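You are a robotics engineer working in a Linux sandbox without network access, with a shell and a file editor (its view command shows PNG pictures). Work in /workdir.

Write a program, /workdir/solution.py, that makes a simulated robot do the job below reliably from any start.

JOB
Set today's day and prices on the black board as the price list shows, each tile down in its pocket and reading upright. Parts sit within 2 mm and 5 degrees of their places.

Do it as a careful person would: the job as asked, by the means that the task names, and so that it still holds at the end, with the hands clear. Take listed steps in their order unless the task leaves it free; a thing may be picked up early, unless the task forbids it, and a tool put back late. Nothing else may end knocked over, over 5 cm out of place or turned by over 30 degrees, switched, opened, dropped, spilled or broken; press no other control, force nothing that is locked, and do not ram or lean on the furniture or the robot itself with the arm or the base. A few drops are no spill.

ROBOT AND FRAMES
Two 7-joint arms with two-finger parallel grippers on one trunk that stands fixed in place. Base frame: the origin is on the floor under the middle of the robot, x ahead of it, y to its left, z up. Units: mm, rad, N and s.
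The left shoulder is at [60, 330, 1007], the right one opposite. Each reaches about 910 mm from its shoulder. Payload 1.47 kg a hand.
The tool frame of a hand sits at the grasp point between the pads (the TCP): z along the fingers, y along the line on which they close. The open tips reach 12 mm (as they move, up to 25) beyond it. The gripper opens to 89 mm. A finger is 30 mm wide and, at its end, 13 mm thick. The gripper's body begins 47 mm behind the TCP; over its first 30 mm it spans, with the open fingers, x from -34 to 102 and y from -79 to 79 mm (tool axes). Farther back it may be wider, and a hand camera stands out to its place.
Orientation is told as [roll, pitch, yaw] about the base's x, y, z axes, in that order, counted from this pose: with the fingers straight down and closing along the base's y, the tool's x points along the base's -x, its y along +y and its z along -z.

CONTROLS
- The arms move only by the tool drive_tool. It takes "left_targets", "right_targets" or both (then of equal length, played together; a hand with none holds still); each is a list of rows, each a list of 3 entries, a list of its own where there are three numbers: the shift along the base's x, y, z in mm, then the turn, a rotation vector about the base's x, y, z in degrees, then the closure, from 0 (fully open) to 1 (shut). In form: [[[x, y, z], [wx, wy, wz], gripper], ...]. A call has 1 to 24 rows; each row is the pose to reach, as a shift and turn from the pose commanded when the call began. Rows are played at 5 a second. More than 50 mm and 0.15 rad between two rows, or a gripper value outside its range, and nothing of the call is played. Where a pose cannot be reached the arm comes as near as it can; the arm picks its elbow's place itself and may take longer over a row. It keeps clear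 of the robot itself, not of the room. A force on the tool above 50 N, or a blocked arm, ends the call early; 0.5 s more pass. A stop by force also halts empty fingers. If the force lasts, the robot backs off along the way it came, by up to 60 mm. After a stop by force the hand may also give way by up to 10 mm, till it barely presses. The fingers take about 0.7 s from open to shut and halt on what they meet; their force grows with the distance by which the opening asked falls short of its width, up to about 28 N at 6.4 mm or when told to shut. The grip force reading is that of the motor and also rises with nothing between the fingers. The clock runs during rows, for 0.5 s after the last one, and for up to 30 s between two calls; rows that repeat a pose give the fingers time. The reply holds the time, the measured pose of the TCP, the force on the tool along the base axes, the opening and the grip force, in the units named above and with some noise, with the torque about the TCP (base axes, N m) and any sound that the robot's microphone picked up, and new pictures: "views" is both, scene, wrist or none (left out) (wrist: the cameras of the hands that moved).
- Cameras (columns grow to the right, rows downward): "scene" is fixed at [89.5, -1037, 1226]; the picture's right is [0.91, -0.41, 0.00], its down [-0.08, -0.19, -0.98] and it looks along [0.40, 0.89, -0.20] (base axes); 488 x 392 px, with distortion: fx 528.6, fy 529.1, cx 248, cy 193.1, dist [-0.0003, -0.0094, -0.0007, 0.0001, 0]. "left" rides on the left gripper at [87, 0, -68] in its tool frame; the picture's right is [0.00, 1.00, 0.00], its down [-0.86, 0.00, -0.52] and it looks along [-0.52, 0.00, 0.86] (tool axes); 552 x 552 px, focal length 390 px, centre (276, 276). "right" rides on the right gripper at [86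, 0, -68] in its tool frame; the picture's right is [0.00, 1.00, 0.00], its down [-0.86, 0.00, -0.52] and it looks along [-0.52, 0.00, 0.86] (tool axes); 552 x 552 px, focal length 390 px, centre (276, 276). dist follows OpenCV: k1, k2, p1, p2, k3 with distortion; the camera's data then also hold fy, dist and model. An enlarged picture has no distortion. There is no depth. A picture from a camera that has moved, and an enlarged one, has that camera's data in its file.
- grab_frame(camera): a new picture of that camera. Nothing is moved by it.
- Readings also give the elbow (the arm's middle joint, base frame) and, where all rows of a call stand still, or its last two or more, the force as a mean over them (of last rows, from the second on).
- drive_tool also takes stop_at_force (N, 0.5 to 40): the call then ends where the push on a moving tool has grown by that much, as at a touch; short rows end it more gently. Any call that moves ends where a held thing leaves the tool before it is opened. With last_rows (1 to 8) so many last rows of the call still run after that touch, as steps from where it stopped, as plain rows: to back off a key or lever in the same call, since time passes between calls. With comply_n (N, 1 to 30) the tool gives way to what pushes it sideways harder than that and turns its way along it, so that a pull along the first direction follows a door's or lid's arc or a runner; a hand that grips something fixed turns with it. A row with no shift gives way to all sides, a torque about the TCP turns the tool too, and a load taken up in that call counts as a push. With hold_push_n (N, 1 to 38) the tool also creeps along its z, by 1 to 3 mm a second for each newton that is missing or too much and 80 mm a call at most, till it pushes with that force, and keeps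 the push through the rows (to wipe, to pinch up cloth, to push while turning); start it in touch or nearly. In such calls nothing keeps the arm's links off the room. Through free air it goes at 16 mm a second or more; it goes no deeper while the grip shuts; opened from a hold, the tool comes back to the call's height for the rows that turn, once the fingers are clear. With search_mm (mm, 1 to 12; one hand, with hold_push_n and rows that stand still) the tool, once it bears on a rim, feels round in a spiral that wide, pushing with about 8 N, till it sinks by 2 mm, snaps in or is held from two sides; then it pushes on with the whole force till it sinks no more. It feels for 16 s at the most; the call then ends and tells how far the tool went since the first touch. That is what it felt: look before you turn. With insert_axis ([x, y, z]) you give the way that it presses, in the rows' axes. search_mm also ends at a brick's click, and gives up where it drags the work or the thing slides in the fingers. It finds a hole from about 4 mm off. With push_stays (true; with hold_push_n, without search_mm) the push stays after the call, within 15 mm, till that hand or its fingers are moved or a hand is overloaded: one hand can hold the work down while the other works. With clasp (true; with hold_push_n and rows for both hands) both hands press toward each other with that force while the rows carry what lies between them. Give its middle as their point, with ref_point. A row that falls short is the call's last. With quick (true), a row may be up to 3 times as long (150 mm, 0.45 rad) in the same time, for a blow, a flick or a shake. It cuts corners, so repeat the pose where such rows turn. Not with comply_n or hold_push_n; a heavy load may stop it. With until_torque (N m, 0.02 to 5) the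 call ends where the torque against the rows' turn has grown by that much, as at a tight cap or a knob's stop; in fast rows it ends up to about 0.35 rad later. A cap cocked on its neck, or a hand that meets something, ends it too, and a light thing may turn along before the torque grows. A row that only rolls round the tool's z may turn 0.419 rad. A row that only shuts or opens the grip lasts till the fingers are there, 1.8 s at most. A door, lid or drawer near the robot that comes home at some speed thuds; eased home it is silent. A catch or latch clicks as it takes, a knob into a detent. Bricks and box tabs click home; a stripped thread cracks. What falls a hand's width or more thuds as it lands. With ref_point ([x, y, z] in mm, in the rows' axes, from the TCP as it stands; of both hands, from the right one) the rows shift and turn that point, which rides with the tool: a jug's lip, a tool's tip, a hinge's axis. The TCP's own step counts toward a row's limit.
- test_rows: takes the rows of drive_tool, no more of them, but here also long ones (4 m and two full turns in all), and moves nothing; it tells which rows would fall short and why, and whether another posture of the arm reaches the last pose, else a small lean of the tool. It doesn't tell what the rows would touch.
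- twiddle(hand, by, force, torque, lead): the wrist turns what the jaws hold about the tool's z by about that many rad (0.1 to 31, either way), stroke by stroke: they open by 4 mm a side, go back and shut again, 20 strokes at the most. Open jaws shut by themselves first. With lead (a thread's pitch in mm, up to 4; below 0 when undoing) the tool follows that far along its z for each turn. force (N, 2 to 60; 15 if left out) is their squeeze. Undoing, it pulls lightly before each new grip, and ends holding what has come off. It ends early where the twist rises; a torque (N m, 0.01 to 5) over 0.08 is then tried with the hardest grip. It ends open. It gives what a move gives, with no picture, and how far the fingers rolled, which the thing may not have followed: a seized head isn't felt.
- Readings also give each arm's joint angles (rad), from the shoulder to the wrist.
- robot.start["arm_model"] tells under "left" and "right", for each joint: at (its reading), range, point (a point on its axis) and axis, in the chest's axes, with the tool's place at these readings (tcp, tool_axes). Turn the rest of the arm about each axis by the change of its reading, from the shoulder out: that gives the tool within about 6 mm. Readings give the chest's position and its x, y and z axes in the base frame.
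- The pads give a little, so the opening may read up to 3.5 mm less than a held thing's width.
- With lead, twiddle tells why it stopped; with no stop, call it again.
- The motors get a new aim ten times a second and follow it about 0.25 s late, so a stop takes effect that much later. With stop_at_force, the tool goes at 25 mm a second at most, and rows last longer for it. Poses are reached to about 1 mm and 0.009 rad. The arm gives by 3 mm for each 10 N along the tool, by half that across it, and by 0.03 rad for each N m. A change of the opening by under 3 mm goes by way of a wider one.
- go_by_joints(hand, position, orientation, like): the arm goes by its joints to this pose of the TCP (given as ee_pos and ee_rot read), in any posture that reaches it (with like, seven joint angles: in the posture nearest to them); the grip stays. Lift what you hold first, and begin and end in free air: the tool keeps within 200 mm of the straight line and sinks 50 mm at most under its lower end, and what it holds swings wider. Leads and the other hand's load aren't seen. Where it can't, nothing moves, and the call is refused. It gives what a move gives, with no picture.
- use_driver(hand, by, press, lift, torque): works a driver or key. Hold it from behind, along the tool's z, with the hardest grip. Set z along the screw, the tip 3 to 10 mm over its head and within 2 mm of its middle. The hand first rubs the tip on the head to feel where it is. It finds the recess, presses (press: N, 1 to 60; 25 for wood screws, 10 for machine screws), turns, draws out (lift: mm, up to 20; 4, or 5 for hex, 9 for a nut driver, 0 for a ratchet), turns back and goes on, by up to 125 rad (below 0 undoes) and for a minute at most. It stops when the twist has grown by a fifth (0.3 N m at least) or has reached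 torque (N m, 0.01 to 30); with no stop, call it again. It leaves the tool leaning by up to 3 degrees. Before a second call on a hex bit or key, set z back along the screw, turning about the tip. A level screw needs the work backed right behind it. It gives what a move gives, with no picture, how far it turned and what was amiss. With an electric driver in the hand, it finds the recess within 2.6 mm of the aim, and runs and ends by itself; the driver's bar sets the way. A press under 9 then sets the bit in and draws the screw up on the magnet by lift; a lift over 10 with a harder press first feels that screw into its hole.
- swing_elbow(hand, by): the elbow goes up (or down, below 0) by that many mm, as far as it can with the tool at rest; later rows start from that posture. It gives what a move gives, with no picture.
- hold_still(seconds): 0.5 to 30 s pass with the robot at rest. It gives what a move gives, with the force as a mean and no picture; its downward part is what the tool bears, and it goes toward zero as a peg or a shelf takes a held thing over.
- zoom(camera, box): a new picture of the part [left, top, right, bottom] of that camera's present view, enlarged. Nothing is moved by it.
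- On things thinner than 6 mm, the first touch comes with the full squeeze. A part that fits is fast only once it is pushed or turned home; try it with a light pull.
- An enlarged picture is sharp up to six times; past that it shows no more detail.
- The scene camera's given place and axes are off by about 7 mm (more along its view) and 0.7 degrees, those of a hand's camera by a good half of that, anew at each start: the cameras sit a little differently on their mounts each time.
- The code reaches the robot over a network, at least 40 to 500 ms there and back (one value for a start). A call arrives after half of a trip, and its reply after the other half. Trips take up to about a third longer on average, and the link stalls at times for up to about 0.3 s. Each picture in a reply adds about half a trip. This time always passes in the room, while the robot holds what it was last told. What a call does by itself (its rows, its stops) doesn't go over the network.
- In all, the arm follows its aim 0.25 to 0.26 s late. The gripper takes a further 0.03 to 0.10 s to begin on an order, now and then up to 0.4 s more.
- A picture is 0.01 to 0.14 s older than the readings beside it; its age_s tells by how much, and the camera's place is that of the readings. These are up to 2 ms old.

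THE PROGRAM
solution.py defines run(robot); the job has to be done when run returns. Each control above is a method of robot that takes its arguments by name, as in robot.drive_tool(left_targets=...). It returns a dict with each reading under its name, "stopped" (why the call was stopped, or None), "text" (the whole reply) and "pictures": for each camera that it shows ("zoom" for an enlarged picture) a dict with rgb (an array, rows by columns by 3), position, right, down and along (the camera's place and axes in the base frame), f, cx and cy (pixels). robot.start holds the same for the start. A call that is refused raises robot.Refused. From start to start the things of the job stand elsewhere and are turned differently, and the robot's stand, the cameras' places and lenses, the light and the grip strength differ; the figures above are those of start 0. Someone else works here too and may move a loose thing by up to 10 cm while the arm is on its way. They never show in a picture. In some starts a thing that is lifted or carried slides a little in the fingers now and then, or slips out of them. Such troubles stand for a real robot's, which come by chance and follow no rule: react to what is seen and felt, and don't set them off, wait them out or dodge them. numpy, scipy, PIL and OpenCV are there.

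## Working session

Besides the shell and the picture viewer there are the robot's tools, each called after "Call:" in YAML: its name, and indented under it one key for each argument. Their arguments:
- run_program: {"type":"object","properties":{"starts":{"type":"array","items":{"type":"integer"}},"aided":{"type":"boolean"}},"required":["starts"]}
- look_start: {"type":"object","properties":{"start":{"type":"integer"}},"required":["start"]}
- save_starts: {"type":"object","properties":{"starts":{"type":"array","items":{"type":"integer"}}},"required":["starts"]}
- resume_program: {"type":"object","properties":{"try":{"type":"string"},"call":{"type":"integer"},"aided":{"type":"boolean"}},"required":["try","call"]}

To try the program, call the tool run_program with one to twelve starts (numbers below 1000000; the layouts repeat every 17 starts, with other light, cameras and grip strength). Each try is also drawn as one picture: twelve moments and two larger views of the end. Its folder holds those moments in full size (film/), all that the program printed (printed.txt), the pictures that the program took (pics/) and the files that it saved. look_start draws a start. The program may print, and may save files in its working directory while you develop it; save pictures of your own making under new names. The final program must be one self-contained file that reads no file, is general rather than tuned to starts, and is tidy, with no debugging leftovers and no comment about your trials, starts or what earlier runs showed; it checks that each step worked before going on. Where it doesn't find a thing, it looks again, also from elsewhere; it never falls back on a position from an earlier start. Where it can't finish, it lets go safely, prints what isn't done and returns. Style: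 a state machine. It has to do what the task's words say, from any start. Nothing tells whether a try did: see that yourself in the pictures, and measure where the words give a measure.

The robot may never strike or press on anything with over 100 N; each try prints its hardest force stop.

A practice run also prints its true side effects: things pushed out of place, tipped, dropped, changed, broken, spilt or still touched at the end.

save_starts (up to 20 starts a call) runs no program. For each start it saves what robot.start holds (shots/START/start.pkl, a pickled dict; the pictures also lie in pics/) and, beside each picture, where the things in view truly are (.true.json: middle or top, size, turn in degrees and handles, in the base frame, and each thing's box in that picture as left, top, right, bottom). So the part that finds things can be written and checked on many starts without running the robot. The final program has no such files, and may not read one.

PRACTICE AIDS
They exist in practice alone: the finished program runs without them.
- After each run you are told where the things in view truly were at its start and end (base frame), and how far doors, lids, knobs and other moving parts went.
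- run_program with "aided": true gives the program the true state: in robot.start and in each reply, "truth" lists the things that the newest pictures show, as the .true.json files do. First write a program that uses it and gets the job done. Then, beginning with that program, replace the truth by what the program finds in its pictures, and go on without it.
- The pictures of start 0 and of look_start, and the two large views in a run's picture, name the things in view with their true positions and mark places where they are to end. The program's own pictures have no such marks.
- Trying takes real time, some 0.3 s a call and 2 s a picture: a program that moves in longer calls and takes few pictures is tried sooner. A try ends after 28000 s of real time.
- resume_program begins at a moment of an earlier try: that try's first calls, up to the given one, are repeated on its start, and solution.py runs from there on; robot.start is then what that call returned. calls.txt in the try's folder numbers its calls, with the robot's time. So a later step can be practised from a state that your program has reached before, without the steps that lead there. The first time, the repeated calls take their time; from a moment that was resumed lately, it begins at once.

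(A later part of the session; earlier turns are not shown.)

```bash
    def travel(self, goal):
        goals = self.room.route(self.arm, goal, self.load)
        if goals is None:
            raise Stuck(f"no clear way for the {self.arm.name} hand to {np.round(goal)}")
        self.arm.drive(*goals)

    def park(self, arm):
        x, y, z = arm.shoulder + (330, arm.side * 170, 70)
        goal = Pose(x, y, z, np.clip(arm.turn(arm.pose), 30, 330) + arm.bearing(x, y))
        arm.drive(*self.room.route(arm, goal) or [goal])

    def use(self, arm):
        """Make that arm the one at work."""
        if arm is not self.arm:
            self.park(next(other for other in self.arms if other is not arm))
            self.arm = arm

    def nearest_arm(self, point):
        return min(self.arms, key=lambda arm: np.linalg.norm(point - arm.shoulder))

    def look_at(self, point, turn, distance, leans=(0, 15, -15, 30, -30, 45, 60)):
        """A view of the point from that side, with the first lean that the arm can take."""
        arm = self.arm
        for away, lean in itertools.product((distance, 1.3 * distance), leans):
            pose = view_pose(point, turn + arm.bearing(*point[:2]), lean, away)
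            if arm.effort(pose) < 3 and self.room.is_free(arm, pose.raised(-15)):
                goals = self.room.route(arm, pose)
                if goals:
                    arm.set_opening(FULL_OPENING)
                    arm.drive(*goals, pose)
                    return [arm.look()]
        return []

    def turns(self, turns):
        """The wrist turns in the order that suits the working arm's present one."""
        return sorted(turns, reverse=bool(self.arm.turn(self.arm.pose) > 180))

    def look_around(self, point, distance):
        """Views of a place from several sides, one after the other."""
        self.use(self.nearest_arm(point))
        for turn in self.turns((40, 130, 200, 310)):
            yield from self.look_at(point, turn, distance, (15, 30, 0, 45, -15, 60, -30))

    def empty_outlines(self):
        pockets = [POCKETS[index] for index in range(len(POCKETS)) if not self.room.on_pocket(index)]
        return outline(pockets or POCKETS, OUTLINE_EXCESS)

    def hide_tiles(self, view):
        for tile in self.room.tiles:
            if self.room.over_board(tile.frame):
                view.hide(tile.frame, np.add(tile_box(tile.kind), (-1.5, 1.5)))

    # ---- getting to know the place

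    def board_views(self):
        if self.visits[State.FIND_BOARD] == 1:
            yield from (View(self.robot.start["pictures"][arm.name], arm) for arm in self.arms)
        for y in (60, -120, 240, -300, 420):
            self.use(self.nearest_arm((0, y, 0)))
            heading = self.arm.bearing(420, y) + self.arm.side * 25
            self.travel(Pose(420, y, self.arm.shoulder[2] + 150, heading))
            yield self.arm.look()

    def find_board(self):
        lines = outline(POCKETS, OUTLINE_EXCESS)
        for view in self.board_views():
            for higher in (0, -30, 30):
                rough = spot_board(view, USUAL_COUNTER + BOARD_THICKNESS + higher)
                board, share, count = fit_outline([view], rough, lines, LEVEL, (8, 5, 2.5))
                if share > 0.75 and count > 110:
                    self.room.board = board
                    return State.READ_LIST
        print("The board was not found.")
        return State.FINISH

    def read_list(self):
        room = self.room
        lines = outline(POCKETS, 0.8, LIST_SCALE)
        for aside, lean in ((0, -45), (70, -32), (-70, -52), (170, -45), (-170, -32)):
            point = room.board[:3, 3] + (190, aside, 75)
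            self.use(self.nearest_arm(point))
            turn = np.clip(-self.arm.bearing(*(point[:2] - (250, 0))) % 360, 30, 330)
            for view in self.look_at(point, turn, 350, (lean,)):
                sheet, share, count = fit_outline([view], spot_list(view, room.board), lines, FREE,
                                                  (8, 5, 2.5), ridge=False)
                if share < 0.75 or count < 150:
                    continue
                corners = view.pixels(placed(sheet, lines[0]))
                low, high = corners.min(0), corners.max(0)
                half = (high - low).max() / 2 + 14
                middle = np.clip((low + high) / 2, half, view.clear.shape[0] - half)
                close = self.arm.look([*(middle - half), *(middle + half)])
                sheet, share, _ = fit_outline([close], sheet, lines, FREE, (2.5, 1.5), ridge=False)
                cells = [(sheet @ frame((LIST_SCALE * x, LIST_SCALE * y, 0)), kind)
                         for x, y, kind in POCKETS]
                if share > 0.85 and all(close.shows(cell, kind.size) for cell, kind in cells):
                    room.sheet, room.wanted, self.list_view = sheet, [], close
                    for cell, kind in cells:
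                        face = Face.from_list(close, cell, kind)
                        room.wanted.append(next((known for known in room.wanted
                                                 if known.likeness(face) > 0.96), face))
                    return State.CALIBRATE
        print("The price list could not be read.")
        return State.FINISH

    def calibrate(self):
        """Find how the cameras really sit on the hands, from views of the board all round."""
        room, views = self.room, []
        pockets = placed(room.board, (45, -5))
        for arm in sorted(self.arms, key=lambda arm: arm is not self.arm):
            self.use(arm)
            for turn in self.turns((30, 105, 180, 255, 330)):
                leans = {30: (-20, -30, -10, -40), 180: (40, 50, 30, 60)}.get(
                    turn, (0, 10, -10, 20, -20, 30, -30, 45))
                views += self.look_at(pockets, turn, 200, leans)
        lines = outline(POCKETS, OUTLINE_EXCESS)
        sheet_from_camera = relative(self.list_view.camera, room.sheet)
        board, share, _ = fit_outline(views, room.board, lines, LEVEL, (14, 8, 4, 2, 1.5),
                                      calibrate=self.arms)
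        dbg(self, f"calibrated on {len(views)} share {share:.2f} {desc(board)} {[arm.mount.round(2) for arm in self.arms]}")  # DEV
        if share < 0.7 or {view.arm for view in views} != set(self.arms):
            for arm in self.arms:
                arm.mount = np.zeros(6)
            return State.FIND_BOARD
        room.board, room.sheet = board, self.list_view.camera @ sheet_from_camera
        return State.SURVEY

    def survey(self):
        """Look over the counter beside the board; each later survey looks from new places."""
        room, again = self.room, self.visits[State.SURVEY] - 1
        stations = [(20, 330, 30, 380), (130, 350, 180, 330), (-30, 340, 200, 370)]
        if again:
            stations = [(ahead, aside, (50 + 70 * again + 100 * (ahead > 0)) % 300 + 30, 300)
                        for aside in (60, 240, 420, 600) for ahead in (-90, 130)]
        views = []
        for arm in sorted(self.arms, key=lambda arm: arm is not self.arm):
            self.use(arm)
            for ahead, aside, turn, distance in stations:
                point = room.board[:3, 3] + (ahead, arm.side * aside, 0)
                leans = (30, 45, 55, 15, 0) if 90 < turn < 270 else (0, -15, -30, 15)
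                views += self.look_at(point, turn, distance, leans)
        room.absorb(views)
        dbg_tiles(self)  # DEV
        return State.PLAN

    # ---- moving a tile

    def carry_pose(self, pose, tile_frame):
        """The pose, raised so that the tile which it holds there is at carrying height."""
        underside = tile_frame[2, 3] - TILE_THICKNESS
        return pose.raised(max(self.room.board[2, 3] + CARRY_HEIGHT - underside, 12))

    def plan(self):
        if not self.room.open_pockets():
            return State.VERIFY
        while move := self.planner.next_move(self.arm):
            tile, grip = move.tile, move.grip
            self.use(grip.arm)
            pick, put = grip.pose(tile.frame), grip.pose(move.goal)
            lifted = self.carry_pose(pick, tile.frame)
            there = self.room.route(grip.arm, pick.raised(LOOK_HEIGHT))
            load = placed(relative(pick.tool, tile.frame), tile_points(tile.kind))
            across = self.room.route(grip.arm, self.carry_pose(put, move.goal), load, lifted)
            dbg(self, f"try {grip.arm.name} q{grip.quarter} lean {grip.lean} depth {grip.depth} slack {grip.slack} tile {desc(tile.frame)} -> pocket {move.pocket} {desc(move.goal)} routes {there and len(there)} {across and len(across)}")  # DEV
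            if there and across and grip.arm.can_follow(
                    grip.arm.path([*there, pick, lifted, *across, put])):
                self.move = move
                return State.APPROACH
            tile.failed.add(grip[:4])
        return State.SURVEY

    def hover_over_tile(self):
        tile, grip = self.move.tile, self.move.grip
        self.use(grip.arm)
        self.arm.set_opening(grip.width + grip.slack)
        self.travel(grip.pose(tile.frame).raised(LOOK_HEIGHT))

    def still_as_planned(self, before, face):
        tile, grip = self.move.tile, self.move.grip
        offset = relative(before, tile.frame)
        return (tile.face is face and np.hypot(*offset[:2, 3]) < 8 and abs(yaw_of(offset)) < 8
                and self.planner.cost(grip, tile.frame, tile) < np.inf)

    def approach(self):
        """Go over the tile and make sure that it is the right one and still lies there."""
        tile = self.move.tile
        before, face = tile.frame, tile.face
        self.hover_over_tile()
        if tile not in self.room.absorb([self.arm.look()]):
            return State.INSPECT
        dbg(self, f"close {desc(tile.frame)} misfit {tile.misfit:.3f} was {desc(before)}")  # DEV
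        return State.GRASP if self.still_as_planned(before, face) else State.PLAN

    def inspect(self):
        """The tile was not made out from above: look at its place from other sides."""
        tile, views = self.move.tile, []
        before, face = tile.frame, tile.face
        for view in self.look_around(before[:3, 3], 190):
            views.append(view)
            if tile in self.room.absorb([view]):
                if not self.still_as_planned(before, face):
                    return State.PLAN
                self.hover_over_tile()
                return State.GRASP
        if tile in self.room.tiles:
            self.room.tiles.remove(tile)
        self.room.absorb(views)
        return State.PLAN

    def grasp(self):
        arm, tile, grip = self.arm, self.move.tile, self.move.grip
        pose = grip.pose(tile.frame)
        arm.drive(pose.raised(LOOK_HEIGHT - 14))
        if arm.lower(pose, grip.depth + 3):
            print("The fingers met something on their way down.")
            dbg(self, f"touch {arm.pose.z - pose.z:.1f} above")  # DEV
            tile.failed.add((grip.quarter % 2, grip.depth))
            arm.rise(LOOK_HEIGHT)
            return State.PLAN
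        arm.work_fingers(0)
        if abs(arm.opening - grip.width) > 3.5:
            print(f"The fingers closed to {arm.opening} mm, not on the tile's sides.")
            arm.work_fingers(max(arm.opening, grip.width) + grip.slack)
            arm.rise(LOOK_HEIGHT)
            return State.INSPECT
        arm.held_width, self.attempts = grip.width, 0
        self.in_hand = relative(arm.tool, frame(tile.frame[:3, 3], yaw_of(tile.frame)))
        self.in_hand = between_pads(self.in_hand, grip)
        self.room.tiles.remove(tile)
        arm.drive(self.carry_pose(pose, tile.frame))
        return State.CARRY

    def pose_for(self, goal):
        """The pose that puts the carried tile at the goal."""
        return Pose.of(goal @ np.linalg.inv(self.in_hand))

    def measure_in_hand(self, view):
        """Find how the tile now sits between the pads.  Returns False if it cannot be seen."""
        face, into_tile = self.move.tile.face, self.in_hand[:3, :3]
        if face is None:
            return True
        freedoms = np.array([[*into_tile[0], 0, 0, 0], [*into_tile[2], 0, 0, 0],
                             [0, 0, 0, *into_tile[1]], [*into_tile[1], 0, 0, 0]])
        best = (1.0, None)
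        for slid in itertools.product((0, -7, 7), (0, 5), (0, -18, 18)):
            guess = view.tool @ nudged(self.in_hand, slid @ freedoms[:3])
            best = min(best, face.align(view, guess, freedoms, (8, 8, 15, 1), (2.5, 1.4, 0.6)),
                       key=lambda fit: fit[0])
            if best[0] < SAME_FACE:
                dbg(self, f"in hand misfit {best[0]:.3f} change {relative(view.tool, best[1])[:3, 3] - self.in_hand[:3, 3]} pitch {tilt_of(relative(self.in_hand, relative(view.tool, best[1]))):.1f}")  # DEV
                self.in_hand = between_pads(relative(view.tool, best[1]), self.move.grip)
                return True
        dbg(self, f"in hand NOT SEEN {best[0]:.3f}")  # DEV
        return False

    def follow_board(self, view):
        """Check that the board lies where it did, and take up any small shift."""
        self.hide_tiles(view)
        if self.arm.held_width:
            view.hide(view.tool @ self.in_hand, np.add(tile_box(self.move.tile.kind), (-1.5, 1.5)))
        board, share, count = fit_outline([view], self.room.board, self.empty_outlines(), SLIDING,
                                          (4, 1.5))
        dbg(self, f"board share {share:.2f} n {count} shift {relative(self.room.board, board)[:2, 3]} {yaw_of(relative(self.room.board, board)):.2f}")  # DEV
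        if share > 0.6 and count >= 25:
            self.room.move_board(board)
        return share > 0.4

    def carry(self):
        """Bring the tile over its goal, then measure both in one picture."""
        arm, move = self.arm, self.move
        self.travel(self.carry_pose(self.pose_for(move.goal), move.goal))
        view = arm.look()
        seen = self.measure_in_hand(view)
        if move.pocket is None:
            return State.SET_DOWN
        self.follow_board(view)
        return State.INSERT

    def underside(self):
        """The height of the carried tile's underside above the board."""
        return (self.arm.tool @ self.in_hand)[2, 3] - TILE_THICKNESS - self.room.board[2, 3]

    def insert(self):
        arm = self.arm
        seat = self.room.seat(self.move.pocket)
        pose = self.pose_for(seat)
        self.attempts += 1
        arm.drive(pose.raised(POCKET_DEPTH + 14))
        touched = arm.lower(pose.raised(-2), POCKET_DEPTH + 5)
        dbg(self, f"lowered touched {touched} underside {self.underside():.1f} off {arm.tool[:2, 3] - pose[:2]}")  # DEV
        if touched and -4.5 < self.underside() < 3:
            arm.feel_in(3)
            dbg(self, f"searched underside {self.underside():.1f} off {arm.tool[:2, 3] - pose[:2]}")  # DEV
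        if self.underside() < -4.5:
            return State.RELEASE
        arm.drive(self.carry_pose(pose, seat))
        return State.CARRY if self.attempts < 3 else State.RECOVER

    def set_down(self):
        arm, pose = self.arm, self.pose_for(self.move.goal)
        arm.drive(pose.raised(14))
        touched = arm.lower(pose.raised(-4), 8)
        dbg(self, f"set down touched {touched} underside {self.underside():.1f}")  # DEV
        return State.RELEASE

    def release(self):
        """Open, withdraw and see how the tile lies."""
        arm, move, tile = self.arm, self.move, self.move.tile
        tile.frame, tile.failed = arm.tool @ self.in_hand, set()
        self.room.tiles.append(tile)
        arm.work_fingers(move.grip.width + (10 if move.pocket is None else SEAT_SLACK))
        arm.rise(LOOK_HEIGHT)
        seen = tile in self.room.absorb([arm.look()])
        dbg(self, f"released seen {seen} {desc(relative(move.goal, tile.frame))} misfit {tile.misfit:.3f}")  # DEV
        return State.PLAN

    def recover(self):
        """After a slip or a blocked move: get clear and see what lies below."""
        arm = self.arm
        if arm.held_width:
            spots = [spot for spot in self.planner.spots(self.move.tile)
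                     if arm.effort(self.pose_for(spot)) < np.inf]
            spot = min(spots, key=lambda spot: abs(arm.turn(self.pose_for(spot)) - arm.turn(arm.pose)))
            self.move = self.move._replace(goal=spot, pocket=None)
            return State.CARRY
        below = np.array([*arm.tool[:2, 3], self.room.counter + TILE_THICKNESS])
        arm.rise(max(self.room.board[2, 3] + 90 - arm.pose.z, 10))
        self.room.absorb(list(itertools.islice(self.look_around(below, 240), 3)))
        dbg_tiles(self)  # DEV
        return State.PLAN

    def verify(self):
        """See every tile in its pocket, in new pictures."""
        room, views, confirmed = self.room, [], set()
        for view in self.look_around(placed(room.board, (45, 0)), 215):
            views.append(view)
            shown = room.absorb([view])
            confirmed |= {pocket for pocket in range(len(POCKETS)) for tile in shown
                          if room.sits_in(tile, pocket)}
            dbg(self, "verify " + " | ".join(f"{p} {desc(relative(room.seat(p), t.frame))}" for p in range(10) for t in room.on_pocket(p) if t in shown))  # DEV
            if len(confirmed) == len(POCKETS):
                self.verified = True
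                return State.FINISH
        room.absorb(views)
        return State.PLAN

    def finish(self):
        for arm in self.arms:
            self.park(arm)
        if self.verified:
            print("The day and all prices are set.")
        else:
            print("Not done:", self.room.wanted and self.room.open_pockets())
        return State.DONE


def run(robot):
    Job(robot).run()
E
python3 - <<'E'
import re
a=open('a_model.py').read()
a=a.replace('''    return (-width / 2, width / 2), (-height / 2, height / 2), (-TILE_THICKNESS, 0)
''','''    return (-width / 2, width / 2), (-height / 2, height / 2), (-TILE_THICKNESS, 0)


@lru_cache(maxsize=None)
def tile_points(kind):
    return box_points(tile_box(kind), 9)
''').replace("import dataclass\n","import dataclass, field\n")
open('a_model.py','w').write(a)
b=open('b_vision.py').read()
b=b.replace('''measured in
''','''measured in
    failed: set = field(default_factory=set)    # grips that did not work where it lies

    @property
    def quality(self):
        """Ranks sightings: recognised ones first, then the sharper and nearer ones."""
        return 100 * (self.face is not None) - self.grain * (1 + 20 * self.misfit)

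    def update(self, sighting):
        if flat_distance(self.frame, sighting.frame) > 8:
            self.failed = set()
        self.frame, self.face = sighting.frame, sighting.face
        self.misfit, self.grain = sighting.misfit, sighting.grain
''')
open('b_vision.py','w').write(b)
d=open('d_room.py').read()
d=d.replace('''class Move(NamedTuple):''','''def between_pads(in_hand, grip):
    """A tile's frame in the tool frame, centred and squared up as the closed pads do it."""
    pitch = np.degrees(np.arctan2(in_hand[0, 2], -in_hand[2, 2]))
    return (frame((in_hand[0, 3], 0, in_hand[2, 3]), pitch=-pitch) @ FINGERS_DOWN
            @ frame(yaw=-90 * grip.quarter))


class Move(NamedTuple):''')
open('d_room.py','w').write(d)
E
cat > z_dev.py <<'E'


def desc(m):
    return f"({m[0,3]:.1f} {m[1,3]:.1f} {m[2,3]:.1f} y{yaw_of(m):.1f} t{tilt_of(m):.1f})"
def dbg(job, text):
    import time
    print(f"[{CLOCK[0]} t{CLOCK[1]:.0f} cpu{time.process_time():.0f}] {text}")
def dbg_tiles(job):
    for t in job.room.tiles:
        dbg(job, f"   tile {job.room.wanted.index(t.face) if t.face else None} {desc(t.frame)} misfit {t.misfit:.3f} grain {t.grain:.2f}")
    for t in job.room.trays:
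        dbg(job, f"   tray {desc(t)}")
CLOCK = [0, 0.0]
class Tap:
    def __init__(s, robot):
        s.r, s.start, s.Refused, s.log = robot, robot.start, robot.Refused, [("start", {}, robot.start)]
    def __getattr__(s, name):
        def call(**kw):
            rep = getattr(s.r, name)(**kw)
            CLOCK[0] += 1; CLOCK[1] = rep.get("time", CLOCK[1])
            s.log.append((name, kw, rep))
            odd = [l for l in rep["text"].split("\n") if any(w in l for w in ("stopped", "short", "sound", "thud", "click", "heard")) and "changed by as much" not in l and "sank and bears" not in l]
            if odd: print("      !", CLOCK[0], name, odd)
            return rep
        return call
_run = run
def run(robot):
    import pickle
    np.set_printoptions(suppress=True, precision=2, linewidth=200)
    tap = Tap(robot)
    try:
        _run(tap)
    finally:
        for _, _, rep in tap.log:
            for p in rep.get("pictures", {}).values():
                p["rgb"] = cv2.imencode(".png", np.asarray(p["rgb"]))[1]
        pickle.dump(tap.log, open("log.pkl", "wb"))
E
cat > ../dev/build.sh <<'E'
#!/bin/bash
cd /workdir/src
if [ "$1" = final ]; then cat a_model.py b_vision.py c_arm.py d_room.py e_job.py | grep -v '# DEV' > ../solution.py
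else cat a_model.py b_vision.py c_arm.py d_room.py e_job.py z_dev.py > ../solution.py; fi
python3 -c "import runpy; runpy.run_path('/workdir/solution.py')" && wc -l ../solution.py
E
chmod +x ../dev/build.sh; ../dev/build.sh; cd ..; python3 - <<'E'
import runpy,numpy as np
g=runpy.run_path('solution.py'); globals().update(g)
for q in range(4):
    gr=Grip(None,DIGIT,q,25,8.5); t=frame((600,100,860),33); ih=relative(gr.pose(t).tool,t); print(abs(between_pads(ih,gr)-ih).max(),Pose.of(gr.pose(t).tool))
E
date
```

```text
1421 ../solution.py
4.8963275167462546e-14 Pose(x=np.float64(601.2060044531511), y=np.float64(100.78318844930635), z=np.float64(879.7175439051753), heading=np.float64(33.000000000000014), lean=np.float64(25.0))
9.668226756045917e-14 Pose(x=np.float64(599.0648964452059), y=np.float64(101.43993320156592), z=np.float64(880.3157070446194), heading=np.float64(123.00000000000001), lean=np.float64(25.000000000000004))
1.2903727875090743e-15 Pose(x=np.float64(598.7939955468489), y=np.float64(99.21681155069365), z=np.float64(879.7175439051753), heading=np.float64(-147.0), lean=np.float64(25.0))
9.445482955953889e-14 Pose(x=np.float64(600.9351035547941), y=np.float64(98.56006679843408), z=np.float64(880.3157070446194), heading=np.float64(-57.00000000000003), lean=np.float64(25.0))
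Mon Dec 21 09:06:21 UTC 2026
```

Call:
run_program:
  starts: [0]
  aided: true

```text
start 0: the program ran to its end; ended at 969 s after 398 calls; force stops 0; side effects: none; picture: runs/007_start0/film.png
truly, at the start (base frame, mm): black price board middle [646.0, 113.0, 849.0], turned -87.0 degrees; tuesday tile middle [643.0, 470.0, 853.0], turned -84.0 degrees; number one tile middle [479.0, 324.0, 849.0], turned 164.0 degrees; number four tile middle [708.0, -162.0, 853.0], turned -160.0 degrees; number five tile middle [482.0, -203.0, 849.0], turned -100.0 degrees; number two tile middle [820.0, 363.0, 849.0], turned 80.0 degrees; number three tile middle [702.0, -292.0, 853.0], turned -82.0 degrees; number seven tile middle [547.0, 414.0, 853.0], turned -119.0 degrees; number two tile middle [880.0, -185.0, 849.0], turned -9.0 degrees; number five tile middle [652.0, 606.0, 849.0], turned 40.0 degrees; number four tile middle [630.0, -102.0, 853.0], turned -155.0 degrees; friday tile middle [570.0, -197.0, 853.0], turned -79.0 degrees; number six tile middle [640.0, -241.0, 853.0], turned -80.0 degrees; grey parts tray middle [642.0, -195.0, 846.0], turned -90.0 degrees; number eight tile middle [565.0, 351.0, 853.0], turned -6.0 degrees
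truly, at the end (base frame, mm): black price board middle [646.0, 113.0, 849.0], turned -87.0 degrees; tuesday tile middle [737.0, 39.0, 861.0], turned -87.0 degrees; number one tile middle [675.0, 117.0, 861.0], turned -87.0 degrees; number four tile middle [678.0, 70.0, 861.0], turned -87.0 degrees; number five tile middle [680.0, 23.0, 861.0], turned -87.0 degrees; number two tile middle [619.0, 114.0, 861.0], turned -87.0 degrees; number three tile middle [621.0, 67.0, 861.0], turned -87.0 degrees; number seven tile middle [624.0, 20.0, 861.0], turned -87.0 degrees; number two tile middle [880.0, -185.0, 849.0], turned -9.0 degrees; number five tile middle [565.0, 64.0, 861.0], turned -87.0 degrees; number four tile middle [568.0, 17.0, 861.0], turned -87.0 degrees; number eight tile middle [568.0, 350.0, 853.0], turned -6.0 degrees; green parts tray middle [644.0, 424.0, 846.0], turned -90.0 degrees; number zero tile middle [720.0, 383.0, 853.0], turned -75.0 degrees; friday tile middle [566.0, -196.0, 853.0], turned -79.0 degrees; number six tile middle [636.0, -240.0, 853.0], turned -80.0 degrees
nd out of reach, approached as far as the arm can: row 2 (row 2: joint 1 at its end (1 is at the shoulder); short by 8.0 mm and 0.087 rad)']
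RECOVER: the left hand did not get to [ 572.  673. 1001.  344.   15.]
[386 t954 cpu249] RECOVER
      ! 387 drive_tool ['left hand out of reach, approached as far as the arm can: row 2 (row 2: joint 1 at its end (1 is at the shoulder); short by 4.0 mm and 0.0 rad)']
      ! 388 drive_tool ['left hand out of reach, approached as far as the arm can: row 2 (row 2: joint 1 at its end (1 is at the shoulder); short by 7.0 mm and 0.07 rad)']
RECOVER: the left hand did not get to [ 572.  671. 1001.  344.   15.]
[388 t956 cpu249] RECOVER
      ! 389 drive_tool ['left hand out of reach, approached as far as the arm can: row 2 (row 2: joint 1 at its end (1 is at the shoulder); short by 5.0 mm and 0.0 rad)']
      ! 390 drive_tool ['left hand out of reach, approached as far as the arm can: row 2 (row 2: joint 1 at its end (1 is at the shoulder); short by 7.0 mm and 0.07 rad)']
RECOVER: the left hand did not get to [ 572.  669. 1001.  343.   15.]
[390 t958 cpu249] RECOVER
      ! 391 drive_tool ['left hand out of reach, approached as far as the arm can: row 2 (row 2: joint 1 at its end (1 is at the shoulder); short by 4.0 mm and 0.0 rad)']
      ! 392 drive_tool ['left hand out of reach, approached as far as the arm can: row 2 (row 2: joint 1 at its end (1 is at the shoulder); short by 9.0 mm and 0.087 rad)']
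RECOVER: the left hand did not get to [ 571.  667. 1001.  343.   15.]
[392 t961 cpu249] RECOVER
      ! 393 drive_tool ['left hand out of reach, approached as far as the arm can: row 2 (row 2: joint 1 at its end (1 is at the shoulder); short by 6.0 mm and 0.0 rad)']
      ! 394 drive_tool ['left hand out of reach, approached as far as the arm can: row 2 (row 2: joint 1 at its end (1 is at the shoulder); short by 8.0 mm and 0.07 rad)']
RECOVER: the left hand did not get to [ 571.  664. 1001.  343.   15.]
[394 t963 cpu249] RECOVER
      ! 395 drive_tool ['left hand out of reach, approached as far as the arm can: row 2 (row 2: joint 1 at its end (1 is at the shoulder); short by 6.0 mm and 0.017 rad)']
      ! 396 drive_tool ['left hand out of reach, approached as far as the arm can: row 2 (row 2: joint 1 at its end (1 is at the shoulder); short by 7.0 mm and 0.07 rad)']
RECOVER: the left hand did not get to [ 571.  661. 1001.  343.   15.]
Giving up: RECOVER was tried too often.
[396 t965 cpu249] FINISH
Not done: [0, 1, 2, 7, 9]
```

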